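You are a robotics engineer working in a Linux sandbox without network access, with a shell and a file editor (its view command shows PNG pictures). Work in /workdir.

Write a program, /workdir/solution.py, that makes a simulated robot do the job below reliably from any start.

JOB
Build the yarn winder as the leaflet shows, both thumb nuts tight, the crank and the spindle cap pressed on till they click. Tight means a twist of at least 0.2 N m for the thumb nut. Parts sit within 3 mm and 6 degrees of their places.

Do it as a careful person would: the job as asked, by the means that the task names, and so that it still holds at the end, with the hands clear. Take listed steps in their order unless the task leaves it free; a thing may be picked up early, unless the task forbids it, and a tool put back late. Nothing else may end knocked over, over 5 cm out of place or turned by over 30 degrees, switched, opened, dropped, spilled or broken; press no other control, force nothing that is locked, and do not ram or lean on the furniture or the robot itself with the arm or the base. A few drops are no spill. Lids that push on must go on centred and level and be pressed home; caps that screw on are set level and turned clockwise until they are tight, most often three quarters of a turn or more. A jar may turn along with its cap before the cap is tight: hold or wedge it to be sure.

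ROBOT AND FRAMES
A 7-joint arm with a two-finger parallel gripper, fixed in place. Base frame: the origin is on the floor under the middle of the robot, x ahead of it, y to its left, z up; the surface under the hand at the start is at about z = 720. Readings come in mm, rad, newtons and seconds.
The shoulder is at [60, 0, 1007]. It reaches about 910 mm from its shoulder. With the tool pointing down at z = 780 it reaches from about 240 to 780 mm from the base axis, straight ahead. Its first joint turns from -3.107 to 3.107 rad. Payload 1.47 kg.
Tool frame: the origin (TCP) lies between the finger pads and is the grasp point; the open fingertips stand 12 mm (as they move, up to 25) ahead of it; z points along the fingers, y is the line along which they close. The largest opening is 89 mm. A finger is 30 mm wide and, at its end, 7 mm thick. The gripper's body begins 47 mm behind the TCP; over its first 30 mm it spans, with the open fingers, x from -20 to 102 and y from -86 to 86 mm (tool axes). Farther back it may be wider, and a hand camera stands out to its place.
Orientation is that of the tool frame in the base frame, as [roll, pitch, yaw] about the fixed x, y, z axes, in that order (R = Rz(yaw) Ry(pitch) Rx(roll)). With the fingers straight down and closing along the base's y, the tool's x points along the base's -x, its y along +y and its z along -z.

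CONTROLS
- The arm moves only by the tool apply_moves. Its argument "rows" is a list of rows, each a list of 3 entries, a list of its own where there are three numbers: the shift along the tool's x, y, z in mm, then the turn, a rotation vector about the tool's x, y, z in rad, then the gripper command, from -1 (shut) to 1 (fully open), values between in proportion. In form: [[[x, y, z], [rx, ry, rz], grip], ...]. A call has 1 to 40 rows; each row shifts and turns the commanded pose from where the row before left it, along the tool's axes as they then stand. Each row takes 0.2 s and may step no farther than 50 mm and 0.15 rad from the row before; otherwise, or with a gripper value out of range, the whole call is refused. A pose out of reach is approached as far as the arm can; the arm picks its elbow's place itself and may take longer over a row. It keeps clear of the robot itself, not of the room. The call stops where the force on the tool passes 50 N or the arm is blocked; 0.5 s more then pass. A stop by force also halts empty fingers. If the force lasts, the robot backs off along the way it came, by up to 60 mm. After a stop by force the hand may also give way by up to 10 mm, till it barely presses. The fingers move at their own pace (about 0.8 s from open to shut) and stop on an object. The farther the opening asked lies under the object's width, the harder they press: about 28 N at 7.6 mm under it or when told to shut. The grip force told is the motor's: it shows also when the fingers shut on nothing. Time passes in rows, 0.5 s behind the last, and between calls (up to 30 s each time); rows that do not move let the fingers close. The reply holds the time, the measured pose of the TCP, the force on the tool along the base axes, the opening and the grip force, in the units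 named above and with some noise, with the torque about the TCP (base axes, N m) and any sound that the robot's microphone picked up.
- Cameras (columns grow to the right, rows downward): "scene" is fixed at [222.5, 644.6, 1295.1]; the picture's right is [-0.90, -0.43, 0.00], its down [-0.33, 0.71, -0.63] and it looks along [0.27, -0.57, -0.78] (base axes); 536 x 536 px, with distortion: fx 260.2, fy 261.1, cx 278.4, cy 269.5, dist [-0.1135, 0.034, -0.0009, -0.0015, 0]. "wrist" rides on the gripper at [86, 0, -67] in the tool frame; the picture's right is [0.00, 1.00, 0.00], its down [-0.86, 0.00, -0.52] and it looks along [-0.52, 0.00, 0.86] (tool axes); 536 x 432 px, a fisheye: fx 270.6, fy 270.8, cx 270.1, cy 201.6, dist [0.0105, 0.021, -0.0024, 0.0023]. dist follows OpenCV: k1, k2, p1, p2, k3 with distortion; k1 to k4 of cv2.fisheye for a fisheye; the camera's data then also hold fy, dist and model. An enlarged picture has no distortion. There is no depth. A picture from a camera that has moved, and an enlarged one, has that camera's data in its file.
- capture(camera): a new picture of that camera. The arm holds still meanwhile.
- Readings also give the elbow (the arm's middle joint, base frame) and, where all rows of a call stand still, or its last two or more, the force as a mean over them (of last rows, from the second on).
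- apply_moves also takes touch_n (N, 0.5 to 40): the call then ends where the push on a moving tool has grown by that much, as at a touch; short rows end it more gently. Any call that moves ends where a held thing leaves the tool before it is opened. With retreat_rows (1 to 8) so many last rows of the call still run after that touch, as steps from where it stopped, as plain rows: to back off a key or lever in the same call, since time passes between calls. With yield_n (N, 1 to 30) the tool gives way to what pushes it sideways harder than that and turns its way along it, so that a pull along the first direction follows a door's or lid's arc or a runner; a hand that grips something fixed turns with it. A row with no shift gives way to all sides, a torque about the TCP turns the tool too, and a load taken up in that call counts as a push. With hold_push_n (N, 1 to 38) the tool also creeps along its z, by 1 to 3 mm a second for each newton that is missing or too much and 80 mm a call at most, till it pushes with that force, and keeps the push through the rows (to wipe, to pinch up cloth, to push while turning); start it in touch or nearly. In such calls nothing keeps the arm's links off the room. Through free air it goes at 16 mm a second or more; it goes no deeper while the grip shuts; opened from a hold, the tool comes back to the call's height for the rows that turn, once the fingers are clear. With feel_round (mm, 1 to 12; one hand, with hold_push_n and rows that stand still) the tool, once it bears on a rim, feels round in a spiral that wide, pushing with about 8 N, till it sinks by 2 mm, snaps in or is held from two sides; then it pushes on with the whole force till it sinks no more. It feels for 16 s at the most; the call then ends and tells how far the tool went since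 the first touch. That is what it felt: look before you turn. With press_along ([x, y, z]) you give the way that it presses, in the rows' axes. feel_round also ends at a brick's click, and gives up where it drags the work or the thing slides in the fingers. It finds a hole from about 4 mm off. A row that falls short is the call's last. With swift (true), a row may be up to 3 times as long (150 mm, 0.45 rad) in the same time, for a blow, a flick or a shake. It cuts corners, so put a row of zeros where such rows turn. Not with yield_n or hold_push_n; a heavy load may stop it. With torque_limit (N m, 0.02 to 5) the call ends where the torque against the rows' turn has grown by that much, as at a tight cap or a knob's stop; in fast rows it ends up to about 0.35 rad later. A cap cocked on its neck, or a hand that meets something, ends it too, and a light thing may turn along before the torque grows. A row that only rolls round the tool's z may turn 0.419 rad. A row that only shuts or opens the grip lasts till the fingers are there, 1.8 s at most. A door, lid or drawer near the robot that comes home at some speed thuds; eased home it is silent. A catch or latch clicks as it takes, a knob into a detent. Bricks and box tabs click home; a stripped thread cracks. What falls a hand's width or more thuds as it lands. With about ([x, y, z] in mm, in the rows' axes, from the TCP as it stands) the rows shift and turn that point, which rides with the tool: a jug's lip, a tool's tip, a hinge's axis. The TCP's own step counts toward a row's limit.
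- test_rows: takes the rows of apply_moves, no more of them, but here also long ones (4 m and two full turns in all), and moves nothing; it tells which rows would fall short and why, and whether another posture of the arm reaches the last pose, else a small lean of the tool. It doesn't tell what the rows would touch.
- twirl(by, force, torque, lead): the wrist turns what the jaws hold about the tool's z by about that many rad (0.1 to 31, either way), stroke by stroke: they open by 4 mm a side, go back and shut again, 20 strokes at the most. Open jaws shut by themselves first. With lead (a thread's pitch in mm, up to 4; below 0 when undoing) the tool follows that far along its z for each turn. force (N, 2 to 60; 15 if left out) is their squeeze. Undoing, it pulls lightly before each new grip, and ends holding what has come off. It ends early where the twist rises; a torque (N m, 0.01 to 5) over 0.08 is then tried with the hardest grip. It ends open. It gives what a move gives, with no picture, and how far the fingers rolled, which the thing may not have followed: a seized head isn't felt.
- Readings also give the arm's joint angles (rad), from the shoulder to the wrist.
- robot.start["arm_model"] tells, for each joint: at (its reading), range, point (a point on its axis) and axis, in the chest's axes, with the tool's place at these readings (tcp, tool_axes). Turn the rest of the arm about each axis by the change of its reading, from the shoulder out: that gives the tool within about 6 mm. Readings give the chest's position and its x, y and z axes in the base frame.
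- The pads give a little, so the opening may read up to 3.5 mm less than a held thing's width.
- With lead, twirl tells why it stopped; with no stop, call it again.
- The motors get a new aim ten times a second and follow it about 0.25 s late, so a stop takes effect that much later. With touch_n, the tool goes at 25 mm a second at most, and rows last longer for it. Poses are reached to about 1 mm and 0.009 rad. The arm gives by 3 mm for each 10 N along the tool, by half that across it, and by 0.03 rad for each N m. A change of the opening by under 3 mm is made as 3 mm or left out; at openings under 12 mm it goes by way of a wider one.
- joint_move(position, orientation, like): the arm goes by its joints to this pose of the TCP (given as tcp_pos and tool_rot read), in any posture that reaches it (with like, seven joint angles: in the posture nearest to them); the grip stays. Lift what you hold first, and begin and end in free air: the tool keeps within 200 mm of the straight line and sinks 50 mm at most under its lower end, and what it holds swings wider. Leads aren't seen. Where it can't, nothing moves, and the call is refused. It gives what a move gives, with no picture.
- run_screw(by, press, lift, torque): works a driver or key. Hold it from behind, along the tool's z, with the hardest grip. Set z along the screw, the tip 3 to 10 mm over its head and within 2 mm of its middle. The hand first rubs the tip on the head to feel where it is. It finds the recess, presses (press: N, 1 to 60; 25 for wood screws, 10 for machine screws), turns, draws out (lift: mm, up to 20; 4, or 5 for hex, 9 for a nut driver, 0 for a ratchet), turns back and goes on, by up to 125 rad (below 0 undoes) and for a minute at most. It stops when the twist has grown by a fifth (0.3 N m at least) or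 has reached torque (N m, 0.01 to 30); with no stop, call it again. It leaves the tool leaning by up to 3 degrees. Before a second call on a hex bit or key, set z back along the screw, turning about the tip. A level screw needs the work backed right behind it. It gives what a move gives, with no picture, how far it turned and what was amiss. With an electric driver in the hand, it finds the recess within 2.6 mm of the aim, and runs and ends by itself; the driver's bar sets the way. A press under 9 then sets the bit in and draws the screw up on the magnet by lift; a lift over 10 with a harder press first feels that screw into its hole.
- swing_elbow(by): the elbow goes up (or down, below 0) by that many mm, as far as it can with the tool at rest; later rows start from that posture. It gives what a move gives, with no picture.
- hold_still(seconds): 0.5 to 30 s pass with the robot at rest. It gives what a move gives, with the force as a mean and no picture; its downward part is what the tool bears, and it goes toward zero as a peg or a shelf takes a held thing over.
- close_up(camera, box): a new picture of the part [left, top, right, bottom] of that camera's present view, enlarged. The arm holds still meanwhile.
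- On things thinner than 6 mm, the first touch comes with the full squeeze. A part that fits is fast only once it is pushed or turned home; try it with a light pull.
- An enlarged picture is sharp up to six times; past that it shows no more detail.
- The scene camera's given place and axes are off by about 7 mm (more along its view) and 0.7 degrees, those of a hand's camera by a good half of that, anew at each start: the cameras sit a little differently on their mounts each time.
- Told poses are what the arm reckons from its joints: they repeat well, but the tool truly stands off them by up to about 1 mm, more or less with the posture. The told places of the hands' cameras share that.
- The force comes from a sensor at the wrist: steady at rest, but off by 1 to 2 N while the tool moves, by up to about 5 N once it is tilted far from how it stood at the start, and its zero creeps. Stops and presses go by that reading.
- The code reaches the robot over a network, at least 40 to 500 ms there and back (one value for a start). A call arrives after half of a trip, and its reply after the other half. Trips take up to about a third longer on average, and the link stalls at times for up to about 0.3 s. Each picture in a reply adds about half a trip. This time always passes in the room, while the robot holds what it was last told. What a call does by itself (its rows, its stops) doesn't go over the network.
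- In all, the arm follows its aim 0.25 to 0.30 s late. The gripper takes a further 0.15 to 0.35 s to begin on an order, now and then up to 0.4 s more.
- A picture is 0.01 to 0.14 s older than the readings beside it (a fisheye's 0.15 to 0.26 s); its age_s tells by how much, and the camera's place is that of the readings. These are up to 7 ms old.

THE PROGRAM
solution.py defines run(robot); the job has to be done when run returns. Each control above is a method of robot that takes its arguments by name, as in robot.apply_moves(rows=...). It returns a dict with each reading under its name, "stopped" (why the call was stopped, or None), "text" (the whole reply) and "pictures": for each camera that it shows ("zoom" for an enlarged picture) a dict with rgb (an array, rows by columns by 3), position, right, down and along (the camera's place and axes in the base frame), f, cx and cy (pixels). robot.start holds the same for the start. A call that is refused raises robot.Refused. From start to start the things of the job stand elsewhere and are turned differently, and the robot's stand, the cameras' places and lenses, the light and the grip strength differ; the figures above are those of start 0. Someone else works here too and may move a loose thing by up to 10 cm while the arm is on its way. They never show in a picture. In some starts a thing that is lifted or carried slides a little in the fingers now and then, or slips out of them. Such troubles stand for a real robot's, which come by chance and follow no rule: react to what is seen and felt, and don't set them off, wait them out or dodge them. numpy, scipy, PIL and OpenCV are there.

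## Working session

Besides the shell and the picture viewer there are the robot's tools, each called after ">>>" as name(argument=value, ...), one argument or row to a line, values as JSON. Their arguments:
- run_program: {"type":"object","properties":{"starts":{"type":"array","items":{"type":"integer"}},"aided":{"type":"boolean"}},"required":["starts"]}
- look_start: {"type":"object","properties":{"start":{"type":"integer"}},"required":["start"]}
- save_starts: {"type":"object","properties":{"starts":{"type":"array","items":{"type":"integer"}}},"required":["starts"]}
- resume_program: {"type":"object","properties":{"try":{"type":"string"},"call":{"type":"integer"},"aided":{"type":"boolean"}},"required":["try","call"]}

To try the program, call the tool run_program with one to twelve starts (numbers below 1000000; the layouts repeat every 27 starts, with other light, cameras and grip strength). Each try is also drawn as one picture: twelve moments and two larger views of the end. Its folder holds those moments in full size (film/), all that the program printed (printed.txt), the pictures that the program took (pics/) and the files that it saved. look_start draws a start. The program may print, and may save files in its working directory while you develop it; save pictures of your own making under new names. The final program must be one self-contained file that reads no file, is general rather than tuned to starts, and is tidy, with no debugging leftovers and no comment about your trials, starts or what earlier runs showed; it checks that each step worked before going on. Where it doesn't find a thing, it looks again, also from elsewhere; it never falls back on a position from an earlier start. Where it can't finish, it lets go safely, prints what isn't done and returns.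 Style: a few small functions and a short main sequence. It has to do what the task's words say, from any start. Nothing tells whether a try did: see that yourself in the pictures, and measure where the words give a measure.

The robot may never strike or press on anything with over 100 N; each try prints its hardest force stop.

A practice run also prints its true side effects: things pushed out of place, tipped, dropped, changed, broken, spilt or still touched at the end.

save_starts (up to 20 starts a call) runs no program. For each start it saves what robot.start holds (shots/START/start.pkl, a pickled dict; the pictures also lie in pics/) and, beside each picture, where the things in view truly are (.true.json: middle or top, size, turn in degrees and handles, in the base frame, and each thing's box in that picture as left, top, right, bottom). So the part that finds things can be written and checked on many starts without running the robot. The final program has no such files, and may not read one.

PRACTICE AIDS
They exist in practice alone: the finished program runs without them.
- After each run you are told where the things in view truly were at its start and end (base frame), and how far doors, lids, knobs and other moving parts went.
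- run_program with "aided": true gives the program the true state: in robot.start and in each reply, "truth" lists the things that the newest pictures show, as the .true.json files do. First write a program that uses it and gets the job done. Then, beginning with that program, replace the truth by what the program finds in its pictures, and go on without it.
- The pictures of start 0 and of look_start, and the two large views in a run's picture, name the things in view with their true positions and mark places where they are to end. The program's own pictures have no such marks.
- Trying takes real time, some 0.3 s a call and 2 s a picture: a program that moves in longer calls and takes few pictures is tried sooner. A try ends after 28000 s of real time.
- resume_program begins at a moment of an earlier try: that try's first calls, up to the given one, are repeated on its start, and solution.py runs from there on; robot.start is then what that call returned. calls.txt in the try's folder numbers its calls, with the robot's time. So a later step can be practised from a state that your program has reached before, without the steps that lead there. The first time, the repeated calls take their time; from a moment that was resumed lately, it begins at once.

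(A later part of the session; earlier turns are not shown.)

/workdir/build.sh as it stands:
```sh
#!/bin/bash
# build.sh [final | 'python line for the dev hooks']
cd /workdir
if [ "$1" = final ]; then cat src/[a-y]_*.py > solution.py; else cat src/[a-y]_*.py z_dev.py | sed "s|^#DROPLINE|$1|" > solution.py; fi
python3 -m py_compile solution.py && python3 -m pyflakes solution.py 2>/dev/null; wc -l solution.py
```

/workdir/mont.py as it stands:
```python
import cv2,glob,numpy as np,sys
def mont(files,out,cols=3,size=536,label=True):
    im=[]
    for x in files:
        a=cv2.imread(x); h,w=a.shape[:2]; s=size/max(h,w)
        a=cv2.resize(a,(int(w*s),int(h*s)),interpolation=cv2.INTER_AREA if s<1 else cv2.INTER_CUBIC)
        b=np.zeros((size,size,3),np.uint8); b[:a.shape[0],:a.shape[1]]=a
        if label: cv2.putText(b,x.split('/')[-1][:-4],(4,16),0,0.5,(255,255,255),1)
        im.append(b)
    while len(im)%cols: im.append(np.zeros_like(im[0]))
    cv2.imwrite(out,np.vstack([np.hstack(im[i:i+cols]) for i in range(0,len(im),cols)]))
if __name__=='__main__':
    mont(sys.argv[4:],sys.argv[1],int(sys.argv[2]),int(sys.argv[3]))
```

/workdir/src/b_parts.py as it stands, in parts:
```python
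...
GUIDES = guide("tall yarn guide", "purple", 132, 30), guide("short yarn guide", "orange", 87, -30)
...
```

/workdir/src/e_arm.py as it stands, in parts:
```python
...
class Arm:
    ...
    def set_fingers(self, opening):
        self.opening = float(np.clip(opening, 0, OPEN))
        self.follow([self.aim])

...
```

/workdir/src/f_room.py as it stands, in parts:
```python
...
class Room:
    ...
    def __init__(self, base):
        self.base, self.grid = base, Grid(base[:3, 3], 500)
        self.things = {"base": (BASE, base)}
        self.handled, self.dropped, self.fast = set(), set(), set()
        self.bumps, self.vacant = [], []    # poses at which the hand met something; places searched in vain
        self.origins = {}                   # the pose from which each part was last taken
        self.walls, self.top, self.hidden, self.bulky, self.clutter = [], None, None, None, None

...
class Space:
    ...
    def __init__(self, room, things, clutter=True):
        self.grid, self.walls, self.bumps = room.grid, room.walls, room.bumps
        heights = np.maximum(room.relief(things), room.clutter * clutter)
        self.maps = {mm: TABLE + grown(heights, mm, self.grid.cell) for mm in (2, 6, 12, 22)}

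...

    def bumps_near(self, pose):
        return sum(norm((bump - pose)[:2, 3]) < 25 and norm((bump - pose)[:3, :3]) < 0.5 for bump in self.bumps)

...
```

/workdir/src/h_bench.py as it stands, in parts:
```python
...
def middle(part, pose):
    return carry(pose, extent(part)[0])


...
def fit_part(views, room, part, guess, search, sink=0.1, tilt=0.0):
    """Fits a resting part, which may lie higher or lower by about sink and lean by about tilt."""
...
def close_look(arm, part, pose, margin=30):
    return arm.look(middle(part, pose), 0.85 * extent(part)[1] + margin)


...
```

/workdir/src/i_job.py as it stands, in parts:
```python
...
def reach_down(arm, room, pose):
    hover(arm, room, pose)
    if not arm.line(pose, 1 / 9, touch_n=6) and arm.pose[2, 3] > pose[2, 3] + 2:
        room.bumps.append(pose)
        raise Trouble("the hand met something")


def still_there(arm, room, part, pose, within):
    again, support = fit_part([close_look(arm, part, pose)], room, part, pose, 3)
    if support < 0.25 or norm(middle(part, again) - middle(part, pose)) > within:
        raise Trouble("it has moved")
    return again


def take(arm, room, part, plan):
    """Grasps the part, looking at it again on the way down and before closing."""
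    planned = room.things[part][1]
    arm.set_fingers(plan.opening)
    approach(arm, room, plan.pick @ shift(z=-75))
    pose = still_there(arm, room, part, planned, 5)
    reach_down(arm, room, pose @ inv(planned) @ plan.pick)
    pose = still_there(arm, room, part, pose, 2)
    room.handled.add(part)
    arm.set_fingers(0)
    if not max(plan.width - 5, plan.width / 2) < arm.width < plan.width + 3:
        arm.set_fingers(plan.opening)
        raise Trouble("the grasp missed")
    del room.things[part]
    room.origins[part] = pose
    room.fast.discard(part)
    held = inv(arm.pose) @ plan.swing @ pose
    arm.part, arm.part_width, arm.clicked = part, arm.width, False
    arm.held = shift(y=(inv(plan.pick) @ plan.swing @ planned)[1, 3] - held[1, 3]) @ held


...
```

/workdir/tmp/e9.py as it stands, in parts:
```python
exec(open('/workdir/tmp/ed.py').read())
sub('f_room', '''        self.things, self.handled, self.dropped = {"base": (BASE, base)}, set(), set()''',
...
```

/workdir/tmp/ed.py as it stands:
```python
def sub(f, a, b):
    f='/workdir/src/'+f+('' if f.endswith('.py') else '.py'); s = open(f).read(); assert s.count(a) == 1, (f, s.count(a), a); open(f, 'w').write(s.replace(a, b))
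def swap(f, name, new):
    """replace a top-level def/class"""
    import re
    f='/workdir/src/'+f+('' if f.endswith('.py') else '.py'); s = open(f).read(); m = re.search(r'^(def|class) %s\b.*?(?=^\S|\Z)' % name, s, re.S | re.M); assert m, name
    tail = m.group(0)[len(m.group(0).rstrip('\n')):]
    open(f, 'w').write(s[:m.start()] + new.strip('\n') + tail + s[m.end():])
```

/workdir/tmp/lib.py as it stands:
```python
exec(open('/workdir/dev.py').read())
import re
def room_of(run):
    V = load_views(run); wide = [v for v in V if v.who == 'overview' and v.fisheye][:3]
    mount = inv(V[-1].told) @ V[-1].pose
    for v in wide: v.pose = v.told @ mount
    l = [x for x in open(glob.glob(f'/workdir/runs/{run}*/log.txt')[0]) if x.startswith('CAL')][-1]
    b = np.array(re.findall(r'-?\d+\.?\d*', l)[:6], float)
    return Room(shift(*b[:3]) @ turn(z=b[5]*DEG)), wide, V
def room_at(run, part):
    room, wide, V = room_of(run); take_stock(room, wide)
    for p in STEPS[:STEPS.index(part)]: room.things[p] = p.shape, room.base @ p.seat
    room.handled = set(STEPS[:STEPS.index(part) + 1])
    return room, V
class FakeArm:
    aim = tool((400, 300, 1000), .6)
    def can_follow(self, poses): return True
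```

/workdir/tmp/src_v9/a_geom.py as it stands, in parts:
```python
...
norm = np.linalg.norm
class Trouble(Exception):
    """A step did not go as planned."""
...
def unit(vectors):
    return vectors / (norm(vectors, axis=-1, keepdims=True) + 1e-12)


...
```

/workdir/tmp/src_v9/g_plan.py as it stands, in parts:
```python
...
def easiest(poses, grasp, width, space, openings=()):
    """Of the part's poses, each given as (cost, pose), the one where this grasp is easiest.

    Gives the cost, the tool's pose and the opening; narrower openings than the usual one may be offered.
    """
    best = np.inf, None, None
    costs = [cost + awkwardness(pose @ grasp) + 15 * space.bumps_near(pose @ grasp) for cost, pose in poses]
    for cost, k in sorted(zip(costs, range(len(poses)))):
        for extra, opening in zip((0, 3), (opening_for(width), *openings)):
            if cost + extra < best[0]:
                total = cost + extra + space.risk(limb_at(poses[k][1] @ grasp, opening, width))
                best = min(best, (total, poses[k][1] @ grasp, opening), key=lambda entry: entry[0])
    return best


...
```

```bash
cd /workdir && cat src/a_geom.py src/c_vision.py src/d_search.py
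```

```text
"""Builds the yarn winder of the leaflet.

Lengths are in mm, angles in rad, forces in N; poses are 4 x 4 matrices.
"""
from contextlib import suppress
from dataclasses import dataclass
from functools import lru_cache
from itertools import islice, product

import cv2
import numpy as np
from scipy.spatial.transform import Rotation

TABLE = 720.0
SHOULDER = np.array([60.0, 0.0, 1007.0])
OPEN = 88.8
DEG = np.pi / 180
X, Y, Z = np.eye(3)
inv = np.linalg.inv
norm = np.linalg.norm


class Trouble(Exception):
    """A step did not go as planned."""


# ---------------------------------------------------------------- poses

def frame(place=(0, 0, 0), axes=np.eye(3)):
    pose = np.eye(4)
    pose[:3, :3], pose[:3, 3] = axes, place
    return pose


def shift(x=0.0, y=0.0, z=0.0):
    return frame((x, y, z))


def turn(x=0.0, y=0.0, z=0.0):
    return frame(axes=Rotation.from_rotvec((x, y, z)).as_matrix())


def nudge(step):
    """The pose made of a shift and a rotation vector."""
    return frame(step[:3], Rotation.from_rotvec(step[3:6]).as_matrix())


def step_of(pose):
    return np.r_[pose[:3, 3], Rotation.from_matrix(pose[:3, :3]).as_rotvec()]


def carry(pose, points):
    return np.asarray(points) @ pose[:3, :3].T + pose[:3, 3]


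def unit(vectors):
    return vectors / (norm(vectors, axis=-1, keepdims=True) + 1e-12)


def wrap(angle, period=2 * np.pi):
    return (angle + period / 2) % period - period / 2


def bearing(place):
    return np.arctan2(place[1] - SHOULDER[1], place[0] - SHOULDER[0])


def yaw(pose):
    return np.arctan2(pose[1, 0], pose[0, 0])


def tool(place, heading, lean=0.0):
    """Fingers down, the camera toward heading; a lean swings the fingers that way."""
    return shift(*place) @ turn(z=heading) @ turn(y=-lean) @ turn(x=np.pi)


def heading_of(pose):
    return np.arctan2(pose[0, 1], -pose[1, 1])


def lean_of(pose):
    return np.arctan2(pose[2, 0], -pose[2, 2])


# ---------------------------------------------------------------- shapes
# edges(eye) gives points and tangents of what a camera sees as lines,
# holds(points) tells what is inside, skin(gap) samples the surface.

def spread(low, high, gap):
    return np.linspace(low, high, int(np.ceil(abs(high - low) / gap)) + 1)


def circle(radius, z, x=0.0, y=0.0, count=32):
    angle = (np.arange(count) + 0.5) * 2 * np.pi / count
    cos, sin = np.cos(angle), np.sin(angle)
    return np.c_[x + radius * cos, y + radius * sin, z + 0 * cos], np.c_[-sin, cos, 0 * cos]


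def stroke(start, end, count):
    start, end = np.array(start, float), np.array(end, float)
    share = (np.arange(count)[:, None] + 0.75) / (count + 0.5)
    return start + (end - start) * share, np.tile(unit(end - start), (count, 1))


def joined(lines):
    return tuple(np.vstack(column) for column in zip(*lines))


class Mark:
    """Lines on a surface."""
    colour = None

    def __init__(self, *lines):
        self.points, self.tangents = joined(lines)

    def edges(self, eye):
        return self.points, self.tangents

    def holds(self, points, depth=0.12):
        return np.zeros(points.shape[:-1], bool)

    def skin(self, gap):
        return self.points


class Wire(Mark):
    """A round wire along lines."""

    def __init__(self, radius, *lines):
        super().__init__(*lines)
        self.radius = radius

    def edges(self, eye):
        aside = self.radius * unit(np.cross(self.tangents, eye - self.points))
        return joined([(self.points + side * aside, self.tangents) for side in (-1, 1)])

    def skin(self, gap):
        ways = np.vstack([np.eye(3), -np.eye(3)])
        return (self.points[:, None] + self.radius * ways).reshape(-1, 3)


class Box:
    def __init__(self, xs, ys, zs, colour=None):
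        self.low, self.high = np.sort(np.array([xs, ys, zs], float)).T
        self.colour = colour

    def edges(self, eye):
        corners = np.array(list(product(*zip(self.low, self.high))))
        pairs = [(corners[i], corners[i | bit]) for bit in (1, 2, 4) for i in range(8) if not i & bit]
        return joined([stroke(a, b, int(np.clip(norm(b - a) / 4, 3, 30))) for a, b in pairs])

    def holds(self, points, depth=0.12):
        return np.all((points > self.low + depth) & (points < self.high - depth), -1)

    def skin(self, gap):
        axes = [spread(a, b, gap) for a, b in zip(self.low, self.high)]
        points = np.stack(np.meshgrid(*axes), -1).reshape(-1, 3)
        return points[((points == self.low) | (points == self.high)).any(1)]


class Rod:
    """A turned part along z; the profile lists (z, radius) from its foot up."""

    def __init__(self, profile, colour=None, x=0.0, y=0.0):
        self.profile, self.colour, self.x, self.y = np.array(profile, float), colour, x, y

    def edges(self, eye):
        lines = [circle(radius, z, self.x, self.y) for z, radius in self.profile]
        away = complex(eye[0] - self.x, eye[1] - self.y) + 1e-6
        for (z0, r0), (z1, r1) in zip(self.profile, self.profile[1:]):
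            cos = (r0 + (r1 - r0) * (eye[2] - z0) / (z1 - z0)) / abs(away) if z1 - z0 > 2.5 else 1
            for side in (-1, 1) if abs(cos) < 0.9 else ():
                way = np.exp(1j * (np.angle(away) + side * np.arccos(cos)))
                ends = [(self.x + r * way.real, self.y + r * way.imag, z) for z, r in ((z0, r0), (z1, r1))]
                lines.append(stroke(*ends, int(np.clip((z1 - z0) / 3, 5, 20))))
        return joined(lines)

    def holds(self, points, depth=0.12):
        radius = np.interp(points[..., 2], *self.profile.T, left=0, right=0)
        level = (points[..., 2] > self.profile[0, 0] + depth) & (points[..., 2] < self.profile[-1, 0] - depth)
        return level & (np.hypot(points[..., 0] - self.x, points[..., 1] - self.y) < radius - depth)

    def skin(self, gap):
        path = np.vstack([[self.profile[0, 0], 0], self.profile, [self.profile[-1, 0], 0]])
        rings = [ring for a, b in zip(path, path[1:]) for ring in np.linspace(a, b, int(norm(b - a) / gap) + 2)]
        return np.vstack([circle(r, z, self.x, self.y, int(6.3 * r / gap) + 4)[0] for z, r in rings])


class Teeth(Mark):
    """The outline of a 10 mm thick gear of module 3, with a tooth along x, on the face that shows."""

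    def __init__(self, count):
        pitch, lines = 1.5 * count, []
        for k, side in product(range(count), (-1, 1)):
            flank = carry(turn(z=2 * np.pi * k / count), [
                (pitch - 3.5, 2.3 * side, 0), (pitch - 0.3, 2.0 * side, 0),
                (pitch + 0.3, 1.85 * side, 0), (pitch + 2.5, 0.7 * side, 0)])
            lines += [stroke(*flank[:2], 2), stroke(*flank[2:], 2)]
        super().__init__(*lines)

    def edges(self, eye):
        return self.points + 10 * Z * (eye[2] > 5), self.tangents

    def skin(self, gap):
        return np.vstack([self.points, self.points + 10 * Z])


@lru_cache(maxsize=None)
def skin(shape, gap):
    return np.vstack([piece.skin(gap) for piece in shape])


# ---------------------------------------------------------------- the hand

def fingertip(width):
    """How far the fingertips stand ahead of the TCP at this opening."""
    return np.sqrt(55 ** 2 - (width / 2 - 8.9) ** 2) - 30


@lru_cache(maxsize=None)
def hand_shape(width, tip):
    half = width / 2
    shape = [Box((-21, 29), (-52, 52), (-75, -47)), Box((-37, 37), (-54, 54), (-181, -75)),
             Box((-57, -33), (-17, 17), (-121, -82)), Box((72, 111), (-13, 13), (-103, -65)),
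             Wire(7, stroke((34, 0, -125), (85, 0, -91), 12)), Rod([(-260, 52), (-181, 52)])]
    for side in (-1, 1):
        knuckle = (0, side * (half + 43), -55 - 0.36 * max(width - 25, 0))
        shape += [Box((-16, 16), (side * half, side * (half + 7)), (tip - 11, tip)),
                  Box((-16, 16), (side * half, side * (half + 13.5)), (tip - 46, tip - 11)),
                  Wire(9, stroke((0, side * (half + 11), tip - 44), knuckle, 10))]
    return tuple(shape)


# ---------------------------------------------------------------- pictures

def table_colour(logs, last):
    """The logarithm of the green table's colour, from the logarithms of a picture's pixels.

    The table is the greenest large thing in a wide view. An enlarged one goes by the last wide view.
    """
    tint = logs[:, 1:2] - logs[:, ::2]
    mild = (logs[:, 1] > 3.3) & (tint[:, 0] < 0.45) & (abs(tint[:, 1] - 0.1) < 0.2)
    if last is None:
        usual = np.median(tint[tint[:, 0] * mild >= np.quantile(tint[:, 0] * mild, 0.97)], 0) - (0.015, 0)
    else:
        usual = last[1] - last[::2]
    green = mild & np.all(tint >= usual - (0.07, 0.1), 1)
    return last if last is not None and green.mean() < 0.08 else np.median(logs[green], 0)


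class View:
    """A picture, its camera, and what of the hand stands in front of it."""

    def __init__(self, picture, mount=np.eye(4), cover=(), wide=None):
        left, _, right = np.linalg.svd(np.c_[picture["right"], picture["down"], picture["along"]])
        self.told = frame(picture["position"], left @ right)
        self.pose = self.told @ mount
        self.focal = np.array([picture["f"], picture.get("fy", picture["f"])])
        self.centre = np.array([picture["cx"], picture["cy"]]) - 0.5
        self.dist, self.fisheye = picture.get("dist"), picture.get("model") == "fisheye"
        self.rgb, self.cover = np.asarray(picture["rgb"]), list(cover)
        self.size = np.array(self.rgb.shape[1::-1])
        self.tone = cv2.GaussianBlur(np.sqrt(self.rgb.astype(np.float32) + 4), (0, 0), 0.8)
        coarse = cv2.resize(self.tone, None, fx=1 / 6, fy=1 / 6, interpolation=cv2.INTER_AREA)
        self.table = table_colour(2 * np.log(coarse).reshape(-1, 3), wide and wide.table)

    def pixels(self, points):
        """Where points given in the camera's axes show."""
        x, y, z = np.moveaxis(points, -1, 0)
        k, aside = self.dist, np.hypot(x, y) + 1e-9
        if self.fisheye:
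            angle = np.arctan2(aside, z)
            scale = angle * np.polyval([*k[::-1], 1], angle ** 2) / aside
            return self.centre + self.focal * np.stack([x * scale, y * scale], -1)
        a, b = x / np.maximum(z, 1e-3), y / np.maximum(z, 1e-3)
        if k is not None:
            square = np.minimum(a * a + b * b, 4)
            scale = np.polyval([k[4], k[1], k[0], 1], square)
            a, b = (a * scale + 2 * k[2] * a * b + k[3] * (square + 2 * a * a),
                    b * scale + 2 * k[3] * a * b + k[2] * (square + 2 * b * b))
        return self.centre + self.focal * np.stack([a, b], -1)

    def project(self, points):
        return self.pixels(carry(inv(self.pose), points))

    def shows(self, pixels):
        return np.all((pixels > 3) & (pixels < self.size - 4), -1)


def sample(image, pixels):
    pixels = np.clip(pixels, -10, 5000).astype(np.float32)
    return cv2.remap(image, pixels[..., 0], pixels[..., 1], cv2.INTER_LINEAR, borderMode=cv2.BORDER_REPLICATE)


def in_sight(points, eye, things):
    """Which points the eye sees past the things, a list of (shape, pose)."""
    steps = np.r_[np.arange(0.6, 6, 0.6), np.arange(6, 30, 2), np.arange(30, 200, 4)]
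    rays = points[:, None] + unit(eye - points)[:, None] * steps[:, None]
    before_eye = steps < norm(eye - points, axis=1)[:, None] - 40
    hidden = np.zeros(len(points), bool)
    for shape, pose in things:
        local = carry(inv(pose), rays)
        for piece in shape:
            hidden |= (piece.holds(local) & before_eye).any(1)
    return ~hidden


def nearest_edges(view, pixels, normals, reach):
    """For each point, the offset along its normal to the best edge, and that edge's weight."""
    offsets = np.arange(-np.ceil(reach) - 1, np.ceil(reach) + 1.1, 0.5)
    along = normals[:, None, ::-1] * (1, -1)
    lines = pixels[:, None] + normals[:, None] * offsets[:, None]
    tone = sum(sample(view.tone, lines + k * along) for k in (-1, 0, 1)) / 3
    slope = norm(tone[:, 2:] - tone[:, :-2], axis=2)
    before, here, after, offsets = slope[:, :-2], slope[:, 1:-1], slope[:, 2:], offsets[2:-2]
    merit = ((here >= before) & (here > after)) * np.minimum(here, 1.5) * np.exp(-(offsets / reach) ** 2)
    best = np.arange(len(pixels)), merit.argmax(1)
    fine = 0.25 * (before - after)[best] / np.minimum((before - 2 * here + after)[best], -1e-6)
    return offsets[best[1]] + np.clip(fine, -0.5, 0.5), np.clip((here[best] - 0.15) / 0.5, 0, 1) * (merit[best] > 0)


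def common_shift(view, pixels, normals, reach):
    """The same for the one shift of the whole outline that lays it best on edges."""
    gap = max(1, reach / 16)
    blurred = cv2.GaussianBlur(view.tone, (0, 0), 0.7 * gap)
    shifts = np.array([s for s in product(np.arange(-16, 17) * gap, repeat=2) if np.hypot(*s) <= reach + 1])
    dx, dy = (sample(cv2.Sobel(blurred, -1, *order, scale=gap / 4), pixels[:, None] + shifts)
              for order in ((1, 0), (0, 1)))
    nx, ny = normals.T[:, :, None, None].astype(np.float32)
    across, along = norm(dx * nx + dy * ny, axis=2), norm(dx * ny - dy * nx, axis=2)
    merit = ((across - along) / (np.hypot(across, along) + 0.6)).mean(0)
    return normals @ shifts[merit.argmax()], np.ones(len(pixels))


def outline(view, shape, pose, camera, others=()):
    """The shape's edge points that the view shows, with their pixels and normals."""
    seen = inv(camera) @ pose
    points, tangents = joined([piece.edges(inv(seen)[:3, 3]) for piece in shape])
    pixels = view.pixels(carry(seen, points))
    along = unit(view.pixels(carry(seen, points + 0.1 * tangents)) - pixels)
    keep = view.shows(pixels)
    keep[keep] = in_sight(carry(pose, points[keep]), camera[:3, 3], [(shape, pose), *view.cover, *others])
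    return points[keep], pixels[keep], along[keep, ::-1] * (-1, 1)


def fit_edges(views, shape, poses, sigma, search, others=()):
    """Adjusts x, of prior spread sigma about 0, till the shape's outline lies on the views' edges.

    poses(x, view) gives the poses of shape and camera. Returns x and the share of the outline found.
    """
    sigma = np.maximum(np.array(sigma, float), 1e-6)
    x, support = np.zeros(len(sigma)), 0.0
    stages = [(common_shift, search)] * (search > 1.5)
    stages += [(nearest_edges, mm) for mm in (7, 5, 4, 3, 2.2, 1.6, 1.1, 0.7, 0.5) if mm <= max(search / 2, 1.6)]
    for finder, mm in stages:
        blocks = []
        for view in views:
            pose, camera = poses(x, view)
            points, pixels, normals = outline(view, shape, pose, camera, others)
            if len(points) < 8:
                continue
            scale = view.focal[0] / np.median(norm(carry(pose, points) - camera[:3, 3], axis=1))
            offsets, weights = finder(view, pixels, normals, max(2, mm * scale))
            nudged = (poses(x + step, view) for step in np.diag(sigma / 100))
            moved = [view.pixels(carry(inv(c) @ p, points)) for p, c in nudged]
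            slopes = ((np.array(moved) - pixels) * normals).sum(2).T * 100
            blocks.append(np.c_[offsets, slopes, weights] / np.r_[[max(scale, 2)] * (len(x) + 1), 1])
        if not blocks:
            return x, 0.0
        rows = np.vstack(blocks)
        offsets, slopes, strength, change = rows[:, 0], rows[:, 1:-1], rows[:, -1], np.zeros(len(x))
        for k in range(6):
            width = max(0.15, (2 * mm if finder is common_shift else mm / 2) * 0.7 ** k)
            weights = strength / (1 + ((offsets - slopes @ change) / width) ** 2) ** 2 / 0.4 ** 2
            weighted = slopes.T * weights
            change = np.linalg.solve(weighted @ slopes + np.eye(len(x)), weighted @ offsets - x / sigma)
        x = x + change * sigma
        support = np.mean(strength * (abs(offsets - slopes @ change) < 0.3))
    return x, support


def least_support(view, shape, pose, others):
    """The share of the outline that is found, for the direction in which it is found least."""
    points, pixels, normals = outline(view, shape, pose, view.pose, others)
    if len(points) < 8:
        return 0.0
    scale = max(view.focal[0] / norm((pose - view.pose)[:3, 3]), 2)
    offsets, weights = nearest_edges(view, pixels, normals, max(2, scale))
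    facing = (normals @ circle(1, 0, count=16)[0][:8, :2].T) ** 4
    return np.min((weights * (abs(offsets) < 0.6 * scale)) @ facing / (facing.sum(0) + 1))


def fit_pose(views, shape, guess, sigma, search=0, others=()):
    """The shape's pose near guess; sigma holds the freedom along and about its own axes."""
    x, support = fit_edges(views, shape, lambda x, view: (guess @ nudge(x), view.pose), sigma, search, others)
    return guess @ nudge(x), support


# ---------------------------------------------------------------- searching by colour

# Hue (degrees) and its spread, then the ranges of saturation and of brightness against the table's.
COLOURS = {
    "red": (-3, 14, (0.55, 3), (-1, 2)), "blue": (132, 22, (0.25, 3), (-1, 2)),
    "tan": (-58, 13, (0.22, 0.7), (0.15, 2)), "brown": (-42, 15, (0.2, 0.9), (-1.2, 0.4)),
    "yellow": (-80, 10, (0.85, 3), (-0.8, 2)), "brass": (-77, 11, (0.45, 1.4), (-0.6, 2)),
    "purple": (58, 25, (0.3, 3), (-1.2, 2)), "orange": (-48, 13, (0.62, 3), (-0.5, 2)),
    "black": (0, 1e4, (-1, 0.1), (-4, -0.25)), "grey": (0, 1e4, (-1, 0.1), (-0.5, 3)),
    "glare": (0, 1e4, (-1, 0.22), (0.9, 4)), "table": (-140, 35, (0.085, 0.33), (-1.6, 0.7))}


def within(value, limits, softness):
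    return np.clip(np.minimum(value - limits[0], limits[1] - value) / softness + 0.5, 0, 1)


@lru_cache(maxsize=16)
def tints(view):
    """Hue, saturation and brightness of each pixel, with the green table as the measure."""
    logs = np.log(cv2.GaussianBlur(view.rgb.astype(np.float32), (0, 0), 0.8) + 4) - view.table
    red, green, blue = np.moveaxis(logs, -1, 0)
    chroma = (red - green - 0.13) + 1j * (blue - green - 0.11)
    return np.angle(chroma), abs(chroma), logs.max(-1)


@lru_cache(maxsize=64)
def likeness(view, colour):
    hue, saturation, brightness = tints(view)
    middle, width, saturations, brightnesses = COLOURS[colour]
    like = (np.exp(-(wrap(hue - middle * DEG) / (1.5 * width * DEG)) ** 4) * within(brightness, brightnesses, 0.2)
            * within(saturation, saturations, 0.05 + 0.15 * saturation)).astype(np.float32)
    return np.maximum(like, 0.85 * likeness(view, "glare")) if colour == "brass" else like


class Grid:
    """Square cells over the table."""

    def __init__(self, centre, half, cell=2.0):
        self.cell, self.count = cell, 2 * int(half / cell) + 1
        self.corner = np.array(centre[:2]) - cell * (self.count // 2)
        self.places = self.corner + cell * np.moveaxis(np.indices((self.count, self.count)), 0, -1)

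    def cells(self, points):
        index = np.clip(np.rint((points[..., :2] - self.corner) / self.cell).astype(int), 0, self.count - 1)
        return index[..., 0], index[..., 1]

    def level(self, height):
        return np.dstack([self.places, np.full((self.count, self.count), TABLE + height)])


def uncovered(view, things=()):
    """1 where the picture shows neither the hand nor one of the things, else 0."""
    mask = np.ones(view.rgb.shape[:2], np.float32)
    for shape, pose in (*view.cover, *things):
        for piece in shape:
            points = carry(inv(view.pose) @ pose, skin((piece,), 8))
            points = points[(points[:, 2] > 0) & (norm(points, axis=1) > 40)]
            if len(points) > 2:
                cv2.fillConvexPoly(mask, cv2.convexHull(np.clip(view.pixels(points), -2000, 2000).astype(np.int32)), 0)
    mask[[0, -1]] = mask[:, [0, -1]] = 0
    return cv2.erode(mask, np.ones((7, 7)))


class Scan:
    """What some views show of level slices over a grid."""

    def __init__(self, views, grid, things=()):
        self.views, self.grid, self.slices = views, grid, {}
        self.masks = [uncovered(view, things) for view in views]
        self.pixels = lru_cache(maxsize=None)(
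            lambda height: [view.project(grid.level(height)).astype(np.float32) for view in views])

    def per_view(self, colour, height):
        """For each view, the likeness to the colour and whether it sees the cell at all."""
        pixels = self.pixels(height)
        return (np.array([sample(likeness(view, colour), at) for view, at in zip(self.views, pixels)]),
                np.array([sample(mask, at) for mask, at in zip(self.masks, pixels)]))

    def slice(self, colour, height):
        """The mean likeness over the views that see a cell."""
        if (colour, height) not in self.slices:
            like, seen = self.per_view(colour, height)
            self.slices[colour, height] = (like * seen).sum(0) / np.maximum(seen.sum(0), 1)
        return self.slices[colour, height]

    def scores(self, shape, attitude):
        """For each cell, how well the shape's colours show there, and not round about."""
        total = np.zeros((self.grid.count,) * 2, np.float32)
        for colour, points, weight in probes(shape, attitude):
            for point in points:
                layer = self.slice(colour, 8 * int(np.clip(point[2], 0, 150) // 8) + 4)
                total += weight / len(points) * np.roll(layer, np.rint(-point[:2] / self.grid.cell).astype(int), (0, 1))
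        return total

    def best(self, shape, attitudes, prior=1.0):
        """Yields (score, pose) for the places where the shape may stand, the likeliest first."""
        scores = np.array([self.scores(shape, attitude) for attitude in attitudes])
        top = scores.max(0) * prior
        while top.max() > 0.2:
            cell = np.unravel_index(top.argmax(), top.shape)
            yield top[cell], shift(*self.grid.places[cell], TABLE) @ attitudes[scores[:, cell[0], cell[1]].argmax()]
            top[norm(self.grid.places - self.grid.places[cell], axis=2) < 25] = 0


def probes(shape, attitude):
    """Yields (colour, points, weight): points just within the shape, then points just round it."""
    colours = sorted({piece.colour for piece in shape} - {None})
    for colour in colours:
        points = carry(attitude, skin(tuple(piece for piece in shape if piece.colour == colour), 3))
        rim = cv2.convexHull(points[:, :2].astype(np.float32))[:, 0]
        points = points[np.random.default_rng(0).choice(len(points), 300)]
        outward = np.c_[unit(points[:, :2] - rim.mean(0)), np.zeros(len(points))]
        around = points + 7 * outward
        around = around[[cv2.pointPolygonTest(rim, tuple(point[:2]), True) < -4 for point in around]]
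        yield colour, (points - 3 * outward)[:50], 1 / len(colours)
        yield colour, around[:40], -1 / len(colours)


def turned(attitude, count):
    return [turn(z=2 * np.pi * k / count) @ attitude for k in range(count)]
```

```bash
cd /workdir && cp -r src tmp/src_v10 && python3 - <<'EOF'
exec(open('/workdir/tmp/ed.py').read())
swap('i_job','still_there','''
def still_there(arm, room, part, pose, within):
    """The part's pose in a new look; only a shift across the line of sight is sure enough to count."""
    view = close_look(arm, part, pose)
    again, support = fit_part([view], room, part, pose, 3)
    ray = unit(middle(part, pose) - view.pose[:3, 3])
    if support < 0.25 or norm(np.cross(middle(part, again) - middle(part, pose), ray)) > within:
        raise Trouble("it has moved")
    return again
''')
sub('i_job','''    planned = room.things[part][1]
    arm.set_fingers(plan.opening)
''','''    planned = room.things[part][1]
    room.failures.append(plan.pick)
    arm.set_fingers(plan.opening)
''')
sub('i_job','''    if not max(plan.width - 5, plan.width / 2) < arm.width < plan.width + 3:
        arm.set_fingers(plan.opening)
        raise Trouble("the grasp missed")
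    del room.things[part]
''','''    if not (2.5 if part in GUIDES else plan.width - 5) < arm.width < plan.width + 3:
        arm.set_fingers(plan.opening)
        raise Trouble("the grasp missed")
    del room.things[part], room.failures[-1]
''')
sub('i_job','room.bumps.append(pose)','room.failures.append(pose)')
sub('f_room','''self.bumps, self.vacant = [], []    # poses at which the hand met something; places searched in vain''','''self.failures, self.vacant = [], []     # poses at which the hand failed; places searched in vain''')
sub('f_room','''self.origins = {}                   # the pose''','''self.origins = {}                       # the pose''')
sub('f_room','self.grid, self.walls, self.bumps = room.grid, room.walls, room.bumps','self.grid, self.walls, self.failures = room.grid, room.walls, room.failures')
sub('f_room','''    def bumps_near(self, pose):
        return sum(norm((bump - pose)[:2, 3]) < 25 and norm((bump - pose)[:3, :3]) < 0.5 for bump in self.bumps)''','''    def failures_near(self, pose):
        return sum(norm((other - pose)[:2, 3]) < 25 and norm((other - pose)[:3, :3]) < 0.5 for other in self.failures)''')
sub('g_plan','space.bumps_near(pose @ grasp)','space.failures_near(pose @ grasp)')
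EOF
grep -n "bumps" src/*.py tmp/lib.py dev.py; awk 'length>120' src/*.py; grep -n -E "grasp missed|PLAN (tall|short)|take" runs/035_start209/log.txt | tail -40 | cut -c1-200; grep -h "take" runs/034_*/log.txt | grep -oE " w [0-9.]+" | sort | uniq -c | sort -k3 -n | head -20
```

```text
1484:  #1361 _follow2<take apply 1  t2873 (586.9 23.1 898.1 h31.7 l13.9) F [-0.4, 0.3, 0.2] T [-0.01, -0.05, -0.04] w 34.8   
1491:  #1370 _follow2<take apply 1  t2886 (525.9 -17.7 747.4 h33.7 l-0.4) F [-0.6, 0.8, 0.6] T [-0.1, -0.1, -0.02] w 4.4   
1492:  #1371 _follow2<take apply 1  t2887 (525.9 -17.7 747.4 h33.7 l-0.4) F [-0.5, 0.7, 0.6] T [-0.07, -0.08, -0.02] w 34.8   
1500:PLAN tall yarn guide None
1502:PLAN tall yarn guide ('36.5', 20, '(525.8 -17.3 747.1 h33.8 l-0.4)', '(284.6 445.5 747.4 h-30.0 l-0.0)')
1503:  #1379 _follow2<take apply 1  t2904 (586.1 23.8 898.6 h31.8 l14.1) F [-0.5, 0.4, 0.2] T [-0.02, -0.06, -0.04] w 34.8   
1510:  #1388 _follow2<take apply 1  t2916 (525.9 -18.4 747.1 h34.0 l-0.5) F [-0.4, 0.6, 0.6] T [-0.07, -0.06, -0.02] w 4.4   
1511:  #1389 _follow2<take apply 1  t2918 (525.9 -18.3 747.1 h34.0 l-0.5) F [-0.4, 0.7, 0.7] T [-0.08, -0.06, -0.02] w 34.8   
1519:PLAN tall yarn guide None
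1521:PLAN tall yarn guide ('36.5', 20, '(522.5 -11.5 747.1 h34.1 l-0.4)', '(284.6 445.5 747.4 h-30.0 l-0.0)')
1522:  #1397 _follow2<take apply 1  t2933 (586.7 22.8 899.1 h32.0 l14.0) F [-0.5, 0.3, 0.1] T [-0.01, -0.06, -0.05] w 34.8   
1529:  #1406 _follow2<take apply 1  t2945 (522.1 -12.7 747.3 h34.4 l-0.5) F [-0.6, 0.8, 0.8] T [-0.1, -0.07, -0.02] w 4.4   
1530:  #1407 _follow2<take apply 1  t2947 (522.2 -12.7 747.3 h34.4 l-0.5) F [-0.6, 0.7, 0.7] T [-0.08, -0.09, -0.02] w 34.8   
1539:PLAN short yarn guide ('2.6', 5, '(592.5 -12.3 815.6 h-71.1 l-0.0)', '(637.5 189.3 813.1 h45.0 l-0.0)')
1540:  #1416 _follow2<take apply 1  t2959 (600.4 -4.4 942.5 h29.1 l14.0) F [-0.4, 0.1, 0.1] T [0.02, -0.05, -0.04] w 20.0   
1547:  #1425 _follow2<take apply 1  t2974 (592.5 -12.8 816.1 h-72.4 l-0.1) F [-0.4, 0.7, 0.5] T [-0.07, -0.06, -0.03] w 4.4   
1563:PLAN short yarn guide None
1564:PLAN short yarn guide None
1565:PLAN short yarn guide None
1566:PLAN short yarn guide None
1567:PLAN short yarn guide None
1568:PLAN short yarn guide None
1576:PLAN short yarn guide None
1577:PLAN short yarn guide None
1578:PLAN short yarn guide None
1579:PLAN short yarn guide None
1580:PLAN short yarn guide None
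1581:PLAN short yarn guide None
1589:PLAN short yarn guide None
1590:PLAN short yarn guide None
1591:PLAN short yarn guide None
1592:PLAN short yarn guide None
1593:PLAN short yarn guide None
1594:PLAN short yarn guide None
1602:PLAN short yarn guide None
1603:PLAN short yarn guide None
1604:PLAN short yarn guide None
1605:PLAN short yarn guide None
1606:PLAN short yarn guide None
1607:PLAN short yarn guide None
      2  w 4.3
     13  w 4.4
      2  w 4.5
      2  w 4.6
      2  w 9.9
      6  w 10.0
      2  w 10.1
      2  w 13.9
      4  w 14.0
      2  w 14.1
      1  w 15.9
     10  w 16.0
      1  w 17.5
      9  w 17.6
      3  w 17.7
      2  w 17.9
      5  w 18.0
      1  w 18.7
      2  w 18.8
      4  w 18.9
```

```bash
cd /workdir && sed -i 's/(2.5 if part in GUIDES/(1.7 if part in GUIDES/' src/i_job.py && sed -n '1547,1640p' runs/035_start209/log.txt | grep -E "DROP|IDENT|AT |SLIDE|FAILED|PLAN" | uniq -c | cut -c1-200; cat runs/035_start209/printed.txt | tail -20; cat tmp/lib.py; ls runs/035_start209 | grep -v fit
```

```text
      1 DROP short yarn guide
      1 IDENT short yarn guide [606.7   52.68 740.  ] [578.01  45.26 725.33] tilt 89 0.65
      1 AT short yarn guide inf [ 217.85 -173.89    5.82] tilt 89
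      6 PLAN short yarn guide None
      1 SLIDE short yarn guide False
      1 AT short yarn guide inf [ 217.69 -173.53    5.82] tilt 89
      6 PLAN short yarn guide None
      1 SLIDE short yarn guide False
      1 AT short yarn guide inf [ 217.76 -173.42    5.82] tilt 89
      6 PLAN short yarn guide None
      1 SLIDE short yarn guide False
      1 AT short yarn guide inf [ 217.75 -173.48    5.82] tilt 89
      6 PLAN short yarn guide None
      1 SLIDE short yarn guide False
      1 FAILED short yarn guide
      1 AT winder crank 0.2 [-50.08  -0.    68.2 ] tilt 0
left thumb nut: it slipped from the fingers
left thumb nut: it slipped from the fingers
left thumb nut: it slipped from the fingers
winder crank: it slipped from the fingers
cone platter: it slipped from the fingers
winding cone: it slipped from the fingers
spindle cap: it slipped from the fingers
tall yarn guide: it slipped from the fingers
tall yarn guide: the grasp missed
tall yarn guide: the grasp missed
tall yarn guide: the grasp missed
tall yarn guide: the grasp missed
FAILED tall yarn guide
short yarn guide: it slipped from the fingers
short yarn guide: there is no way to grasp it
short yarn guide: there is no way to grasp it
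short yarn guide: there is no way to grasp it
short yarn guide: there is no way to grasp it
FAILED short yarn guide
The yarn winder is built.
exec(open('/workdir/dev.py').read())
import re
def room_of(run):
    V = load_views(run); wide = [v for v in V if v.who == 'overview' and v.fisheye][:3]
    mount = inv(V[-1].told) @ V[-1].pose
    for v in wide: v.pose = v.told @ mount
    l = [x for x in open(glob.glob(f'/workdir/runs/{run}*/log.txt')[0]) if x.startswith('CAL')][-1]
    b = np.array(re.findall(r'-?\d+\.?\d*', l)[:6], float)
    return Room(shift(*b[:3]) @ turn(z=b[5]*DEG)), wide, V
def room_at(run, part):
    room, wide, V = room_of(run); take_stock(room, wide)
    for p in STEPS[:STEPS.index(part)]: room.things[p] = p.shape, room.base @ p.seat
    room.handled = set(STEPS[:STEPS.index(part) + 1])
    return room, V
class FakeArm:
    aim = tool((400, 300, 1000), .6)
    def can_follow(self, poses): return True
calls.txt
film
film.png
log.txt
pics
printed.txt
solution.py
views.pkl
```

```bash
cd /workdir && ./build.sh && cat dev.py | head -60; grep -n "fit.*short" runs/035_start209/log.txt | tail -3 | cut -c1-200; grep -n -E "(fit.*cone|IDENT winding)" runs/035_start206/log.txt | grep winding | tail -3 | cut -c1-200; ls runs/035_start209/pics | tail -30
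```

```text
2002 solution.py
"""offline helpers: exec the sources"""
import glob, json, pickle, sys, time
for _f in sorted(glob.glob('/workdir/src/[a-y]_*.py')): exec(compile(open(_f).read(), _f, 'exec'))
np.set_printoptions(precision=2, suppress=True, linewidth=160)
def pic(run, n):
    f = glob.glob(f'/workdir/runs/{run}*/pics/{n:03d}_*.json')[0]
    c = {k: (np.array(v) if isinstance(v, list) else v) for k, v in json.load(open(f)).items()}
    c['rgb'] = cv2.imread(f[:-4]+'png')[:, :, ::-1].copy(); return c
def draw(view, shape, pose, s=1, img=None, col=(0,255,0), others=()):
    im = cv2.resize(view.rgb[:, :, ::-1], None, fx=s, fy=s, interpolation=cv2.INTER_CUBIC) if img is None else img
    for u in outline(view, shape, pose, view.pose, others)[1]:
        cv2.circle(im, (int(((u[0]+.5)*s-.5)*16), int(((u[1]+.5)*s-.5)*16)), 14, col, -1, cv2.LINE_AA, 4)
    return im
def sheet(ims, cols, size, out='/workdir/tmp/a.png'):
    o = []
    for a in ims:
        h, w = a.shape[:2]; s = size/max(h, w); a = cv2.resize(a, (int(w*s), int(h*s)), interpolation=cv2.INTER_AREA)
        b = np.zeros((size, size, 3), np.uint8); b[:a.shape[0], :a.shape[1]] = a; o.append(b)
    while len(o) % cols: o.append(o[0]*0)
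    cv2.imwrite(out, np.vstack([np.hstack(o[i:i+cols]) for i in range(0, len(o), cols)]))
def fit_dims(views, make, D, pose, sigma, search=3, rounds=(3,2,1.5,1,.7,.5,.5)):
    """coordinate-wise dims fit by numeric derivative of edge points (same count assumed)"""
    keys = list(D); d = np.array([D[k] for k in keys], float); d0=d.copy()
    pose, sup = fit_pose(views, make(D), pose, sigma, search)
    errs=[np.zeros(3) for v in views]
    for mm in rounds:
        A=[];b=[];W=[]; n=len(d)+6+3*len(views)
        for i,v in enumerate(views):
            def px(z, keep=None):
                P=shift(*(errs[i]+z[len(d)+6+3*i:][:3]))@pose@nudge(z[len(d):len(d)+6]); sh=make(dict(zip(keys,d+z[:len(d)])))
                p,t=joined([q.edges(carry(inv(P),v.pose[:3,3])) for q in sh]); return carry(P,p),carry(P,p+.1*t),sh,P
            w,w2,sh,P=px(np.zeros(n)); u=v.project(w); N=unit(v.project(w2)-u)[:,::-1]*(-1,1)
            k=v.shows(u)&in_sight(w,v.pose[:3,3],[(sh,P)]); sc=v.focal[0]/np.median(norm(w-v.pose[:3,3],axis=1))
            o,wt=nearest_edges(v,u[k],N[k],max(2,mm*sc)); J=np.zeros((k.sum(),n))
            for j in list(range(len(d)+6))+list(range(len(d)+6+3*i,len(d)+9+3*i)):
                for e in (1e-4,-1e-4):
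                    q=px(np.eye(n)[j]*e)[0]
                    if len(q)==len(w): J[:,j]=((v.project(q)-u)*N).sum(1)[k]/e; break
            A.append(J/sc);b.append(o/sc);W.append(wt)
        A=np.vstack(A);b=np.concatenate(b);W=np.concatenate(W); pr=np.r_[[1.5]*len(d),np.maximum(sigma,1e-6),[.1]*3*len(views)]; z=np.zeros(n)
        cur=np.r_[d-d0,np.zeros(6),np.concatenate(errs)]
        for it in range(6):
            w=W/(1+((b-A@z)/max(.15,mm/2*.7**it))**2)**2/.3**2
            z=np.linalg.solve(A.T*w@A+np.diag(1/pr**2),A.T*w@b-cur/pr**2)
        d=d+z[:len(d)]; pose=pose@nudge(z[len(d):len(d)+6]); errs=[e+z[len(d)+6+3*i:][:3] for i,e in enumerate(errs)]
    return dict(zip(keys,d.round(2).tolist())), pose
def load_survey(run):
    S = pickle.load(open(glob.glob(f'/workdir/runs/{run}/survey.pkl')[0], 'rb'))
    V = [View(s['pic'], cover=[(hand_shape(89, 12), s['tool'])]) for s in S[1:]]
    return S[0]['base'], View(S[0]['pic']), V[0::2], V[1::2]
def truth(start):
    T = {}
    for s in (start % 27, start % 27 + 27):
        for f in glob.glob(f'/workdir/shots/{s}/pics/*.true.json'):
            got = {}
            for t in json.load(open(f))['things']: got.setdefault(t['name'], []).append(t)
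            for k, v in got.items():
                if len(v) > len(T.get(k, [])): T[k] = v
    return T
def room_pic(room):
1587:  fit201 best_fit short yarn guide [-0.   -0.   -0.   -0.81 -0.12  0.01] sup 0.76 [578.26  45.96 724.99]
1599:  fit202 best_fit short yarn guide [ 0.   -0.01 -0.   -0.   -0.    0.22] sup 0.77 [578.24  45.62 725.33]
1600:  fit203 best_fit short yarn guide [-0.   -0.   -0.   -0.31 -0.14 -0.02] sup 0.77 [578.21  45.97 724.93]
983:  fit138 best_fit winding cone [ 0.   -0.    0.   -0.02 -0.04  0.08] sup 0.65 [655.61 517.3  740.3 ]
996:  fit139 best_fit winding cone [-0.   -0.   -0.   -0.   -0.   -0.02] sup 0.66 [655.55 517.28 740.1 ]
997:  fit140 best_fit winding cone [ 0.    0.    0.   -0.03 -0.06 -0.14] sup 0.68 [655.59 517.24 740.3 ]
732_zoom.json
732_zoom.png
738_zoom.json
738_zoom.png
743_zoom.json
743_zoom.png
751_zoom.json
751_zoom.png
754_zoom.json
754_zoom.png
861_zoom.json
861_zoom.png
864_zoom.json
864_zoom.png
867_wrist.json
867_wrist.png
868_zoom.json
868_zoom.png
873_zoom.json
873_zoom.png
878_zoom.json
878_zoom.png
883_zoom.json
883_zoom.png
888_zoom.json
888_zoom.png
897_zoom.json
897_zoom.png
900_zoom.json
900_zoom.png
```

```bash
cd /workdir && sed -n 60,100p dev.py; python3 mont.py tmp/a.png 3 500 runs/035_start209/fit203.jpg runs/035_start206/fit140.jpg $(ls runs/035_start209/pics/*wrist.png | sort -V | tail -1)
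```

```text
def room_pic(room):
    H = np.maximum(room.relief(room.others()), room.clutter)
    im = cv2.applyColorMap(np.clip(np.sqrt(H)*15, 0, 255).astype(np.uint8), cv2.COLORMAP_TURBO); im[~room.top] //= 3
    for n, o in room.walls: im[room.grid.places @ n[:2] < o] = 200
    return im[::-1, ::-1].copy()
def desc(P): return '(%.0f %.0f %.0f h%.0f l%.0f)' % (*P[:3,3], heading_of(P)/DEG, np.arcsin(P[2,0])/DEG)
class LazyView(View):
    def __init__(self, f, c):
        p = {k: (np.array(v) if isinstance(v, list) else v) for k, v in json.load(open(f)).items()}
        p['rgb'] = np.full((12, 12, 3), (80, 92, 82), np.uint8); w = round(c['width'])
        View.__init__(self, p, cover=[(hand_shape(w, round(fingertip(w))), c['tool'])]); del self.rgb, self.tone, self.size, self.table; self.earlier = None
        self.file, self.pose, self.call, self.who, self.tool, self.width = f, c['pose'], c['call'], c['who'], c['tool'], w
        assert norm(self.told - c['told']) < 0.5
    def __getattr__(self, name):
        if name not in ('rgb', 'tone', 'size', 'table'): raise AttributeError(name)
        self.rgb = cv2.imread(self.file[:-4] + 'png')[:, :, ::-1].copy(); self.size = np.array(self.rgb.shape[1::-1])
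        self.tone = cv2.GaussianBlur(np.sqrt(self.rgb.astype(np.float32) + 4), (0, 0), 0.8)
        self.table = table_colour(2 * np.log(cv2.resize(self.tone, None, fx=1 / 6, fy=1 / 6, interpolation=cv2.INTER_AREA)).reshape(-1, 3), self.earlier and self.earlier.table); return getattr(self, name)
def load_views(run):
    d = glob.glob(f'/workdir/runs/{run}*')[0]; out = []
    files = sorted((f for f in glob.glob(d + '/pics/*.json') if not f.endswith('true.json')), key=lambda f: (int(f.split('/')[-1].split('_')[0]), f))
    meta = pickle.load(open(d + '/views.pkl', 'rb')); files = files[len(files) - len(meta):]
    V = [LazyView(f, c) for c, f in zip(meta, files)]; last = None
    for v in V:
        v.earlier = last if not v.fisheye else None
        if v.fisheye: last = v
    return V
```

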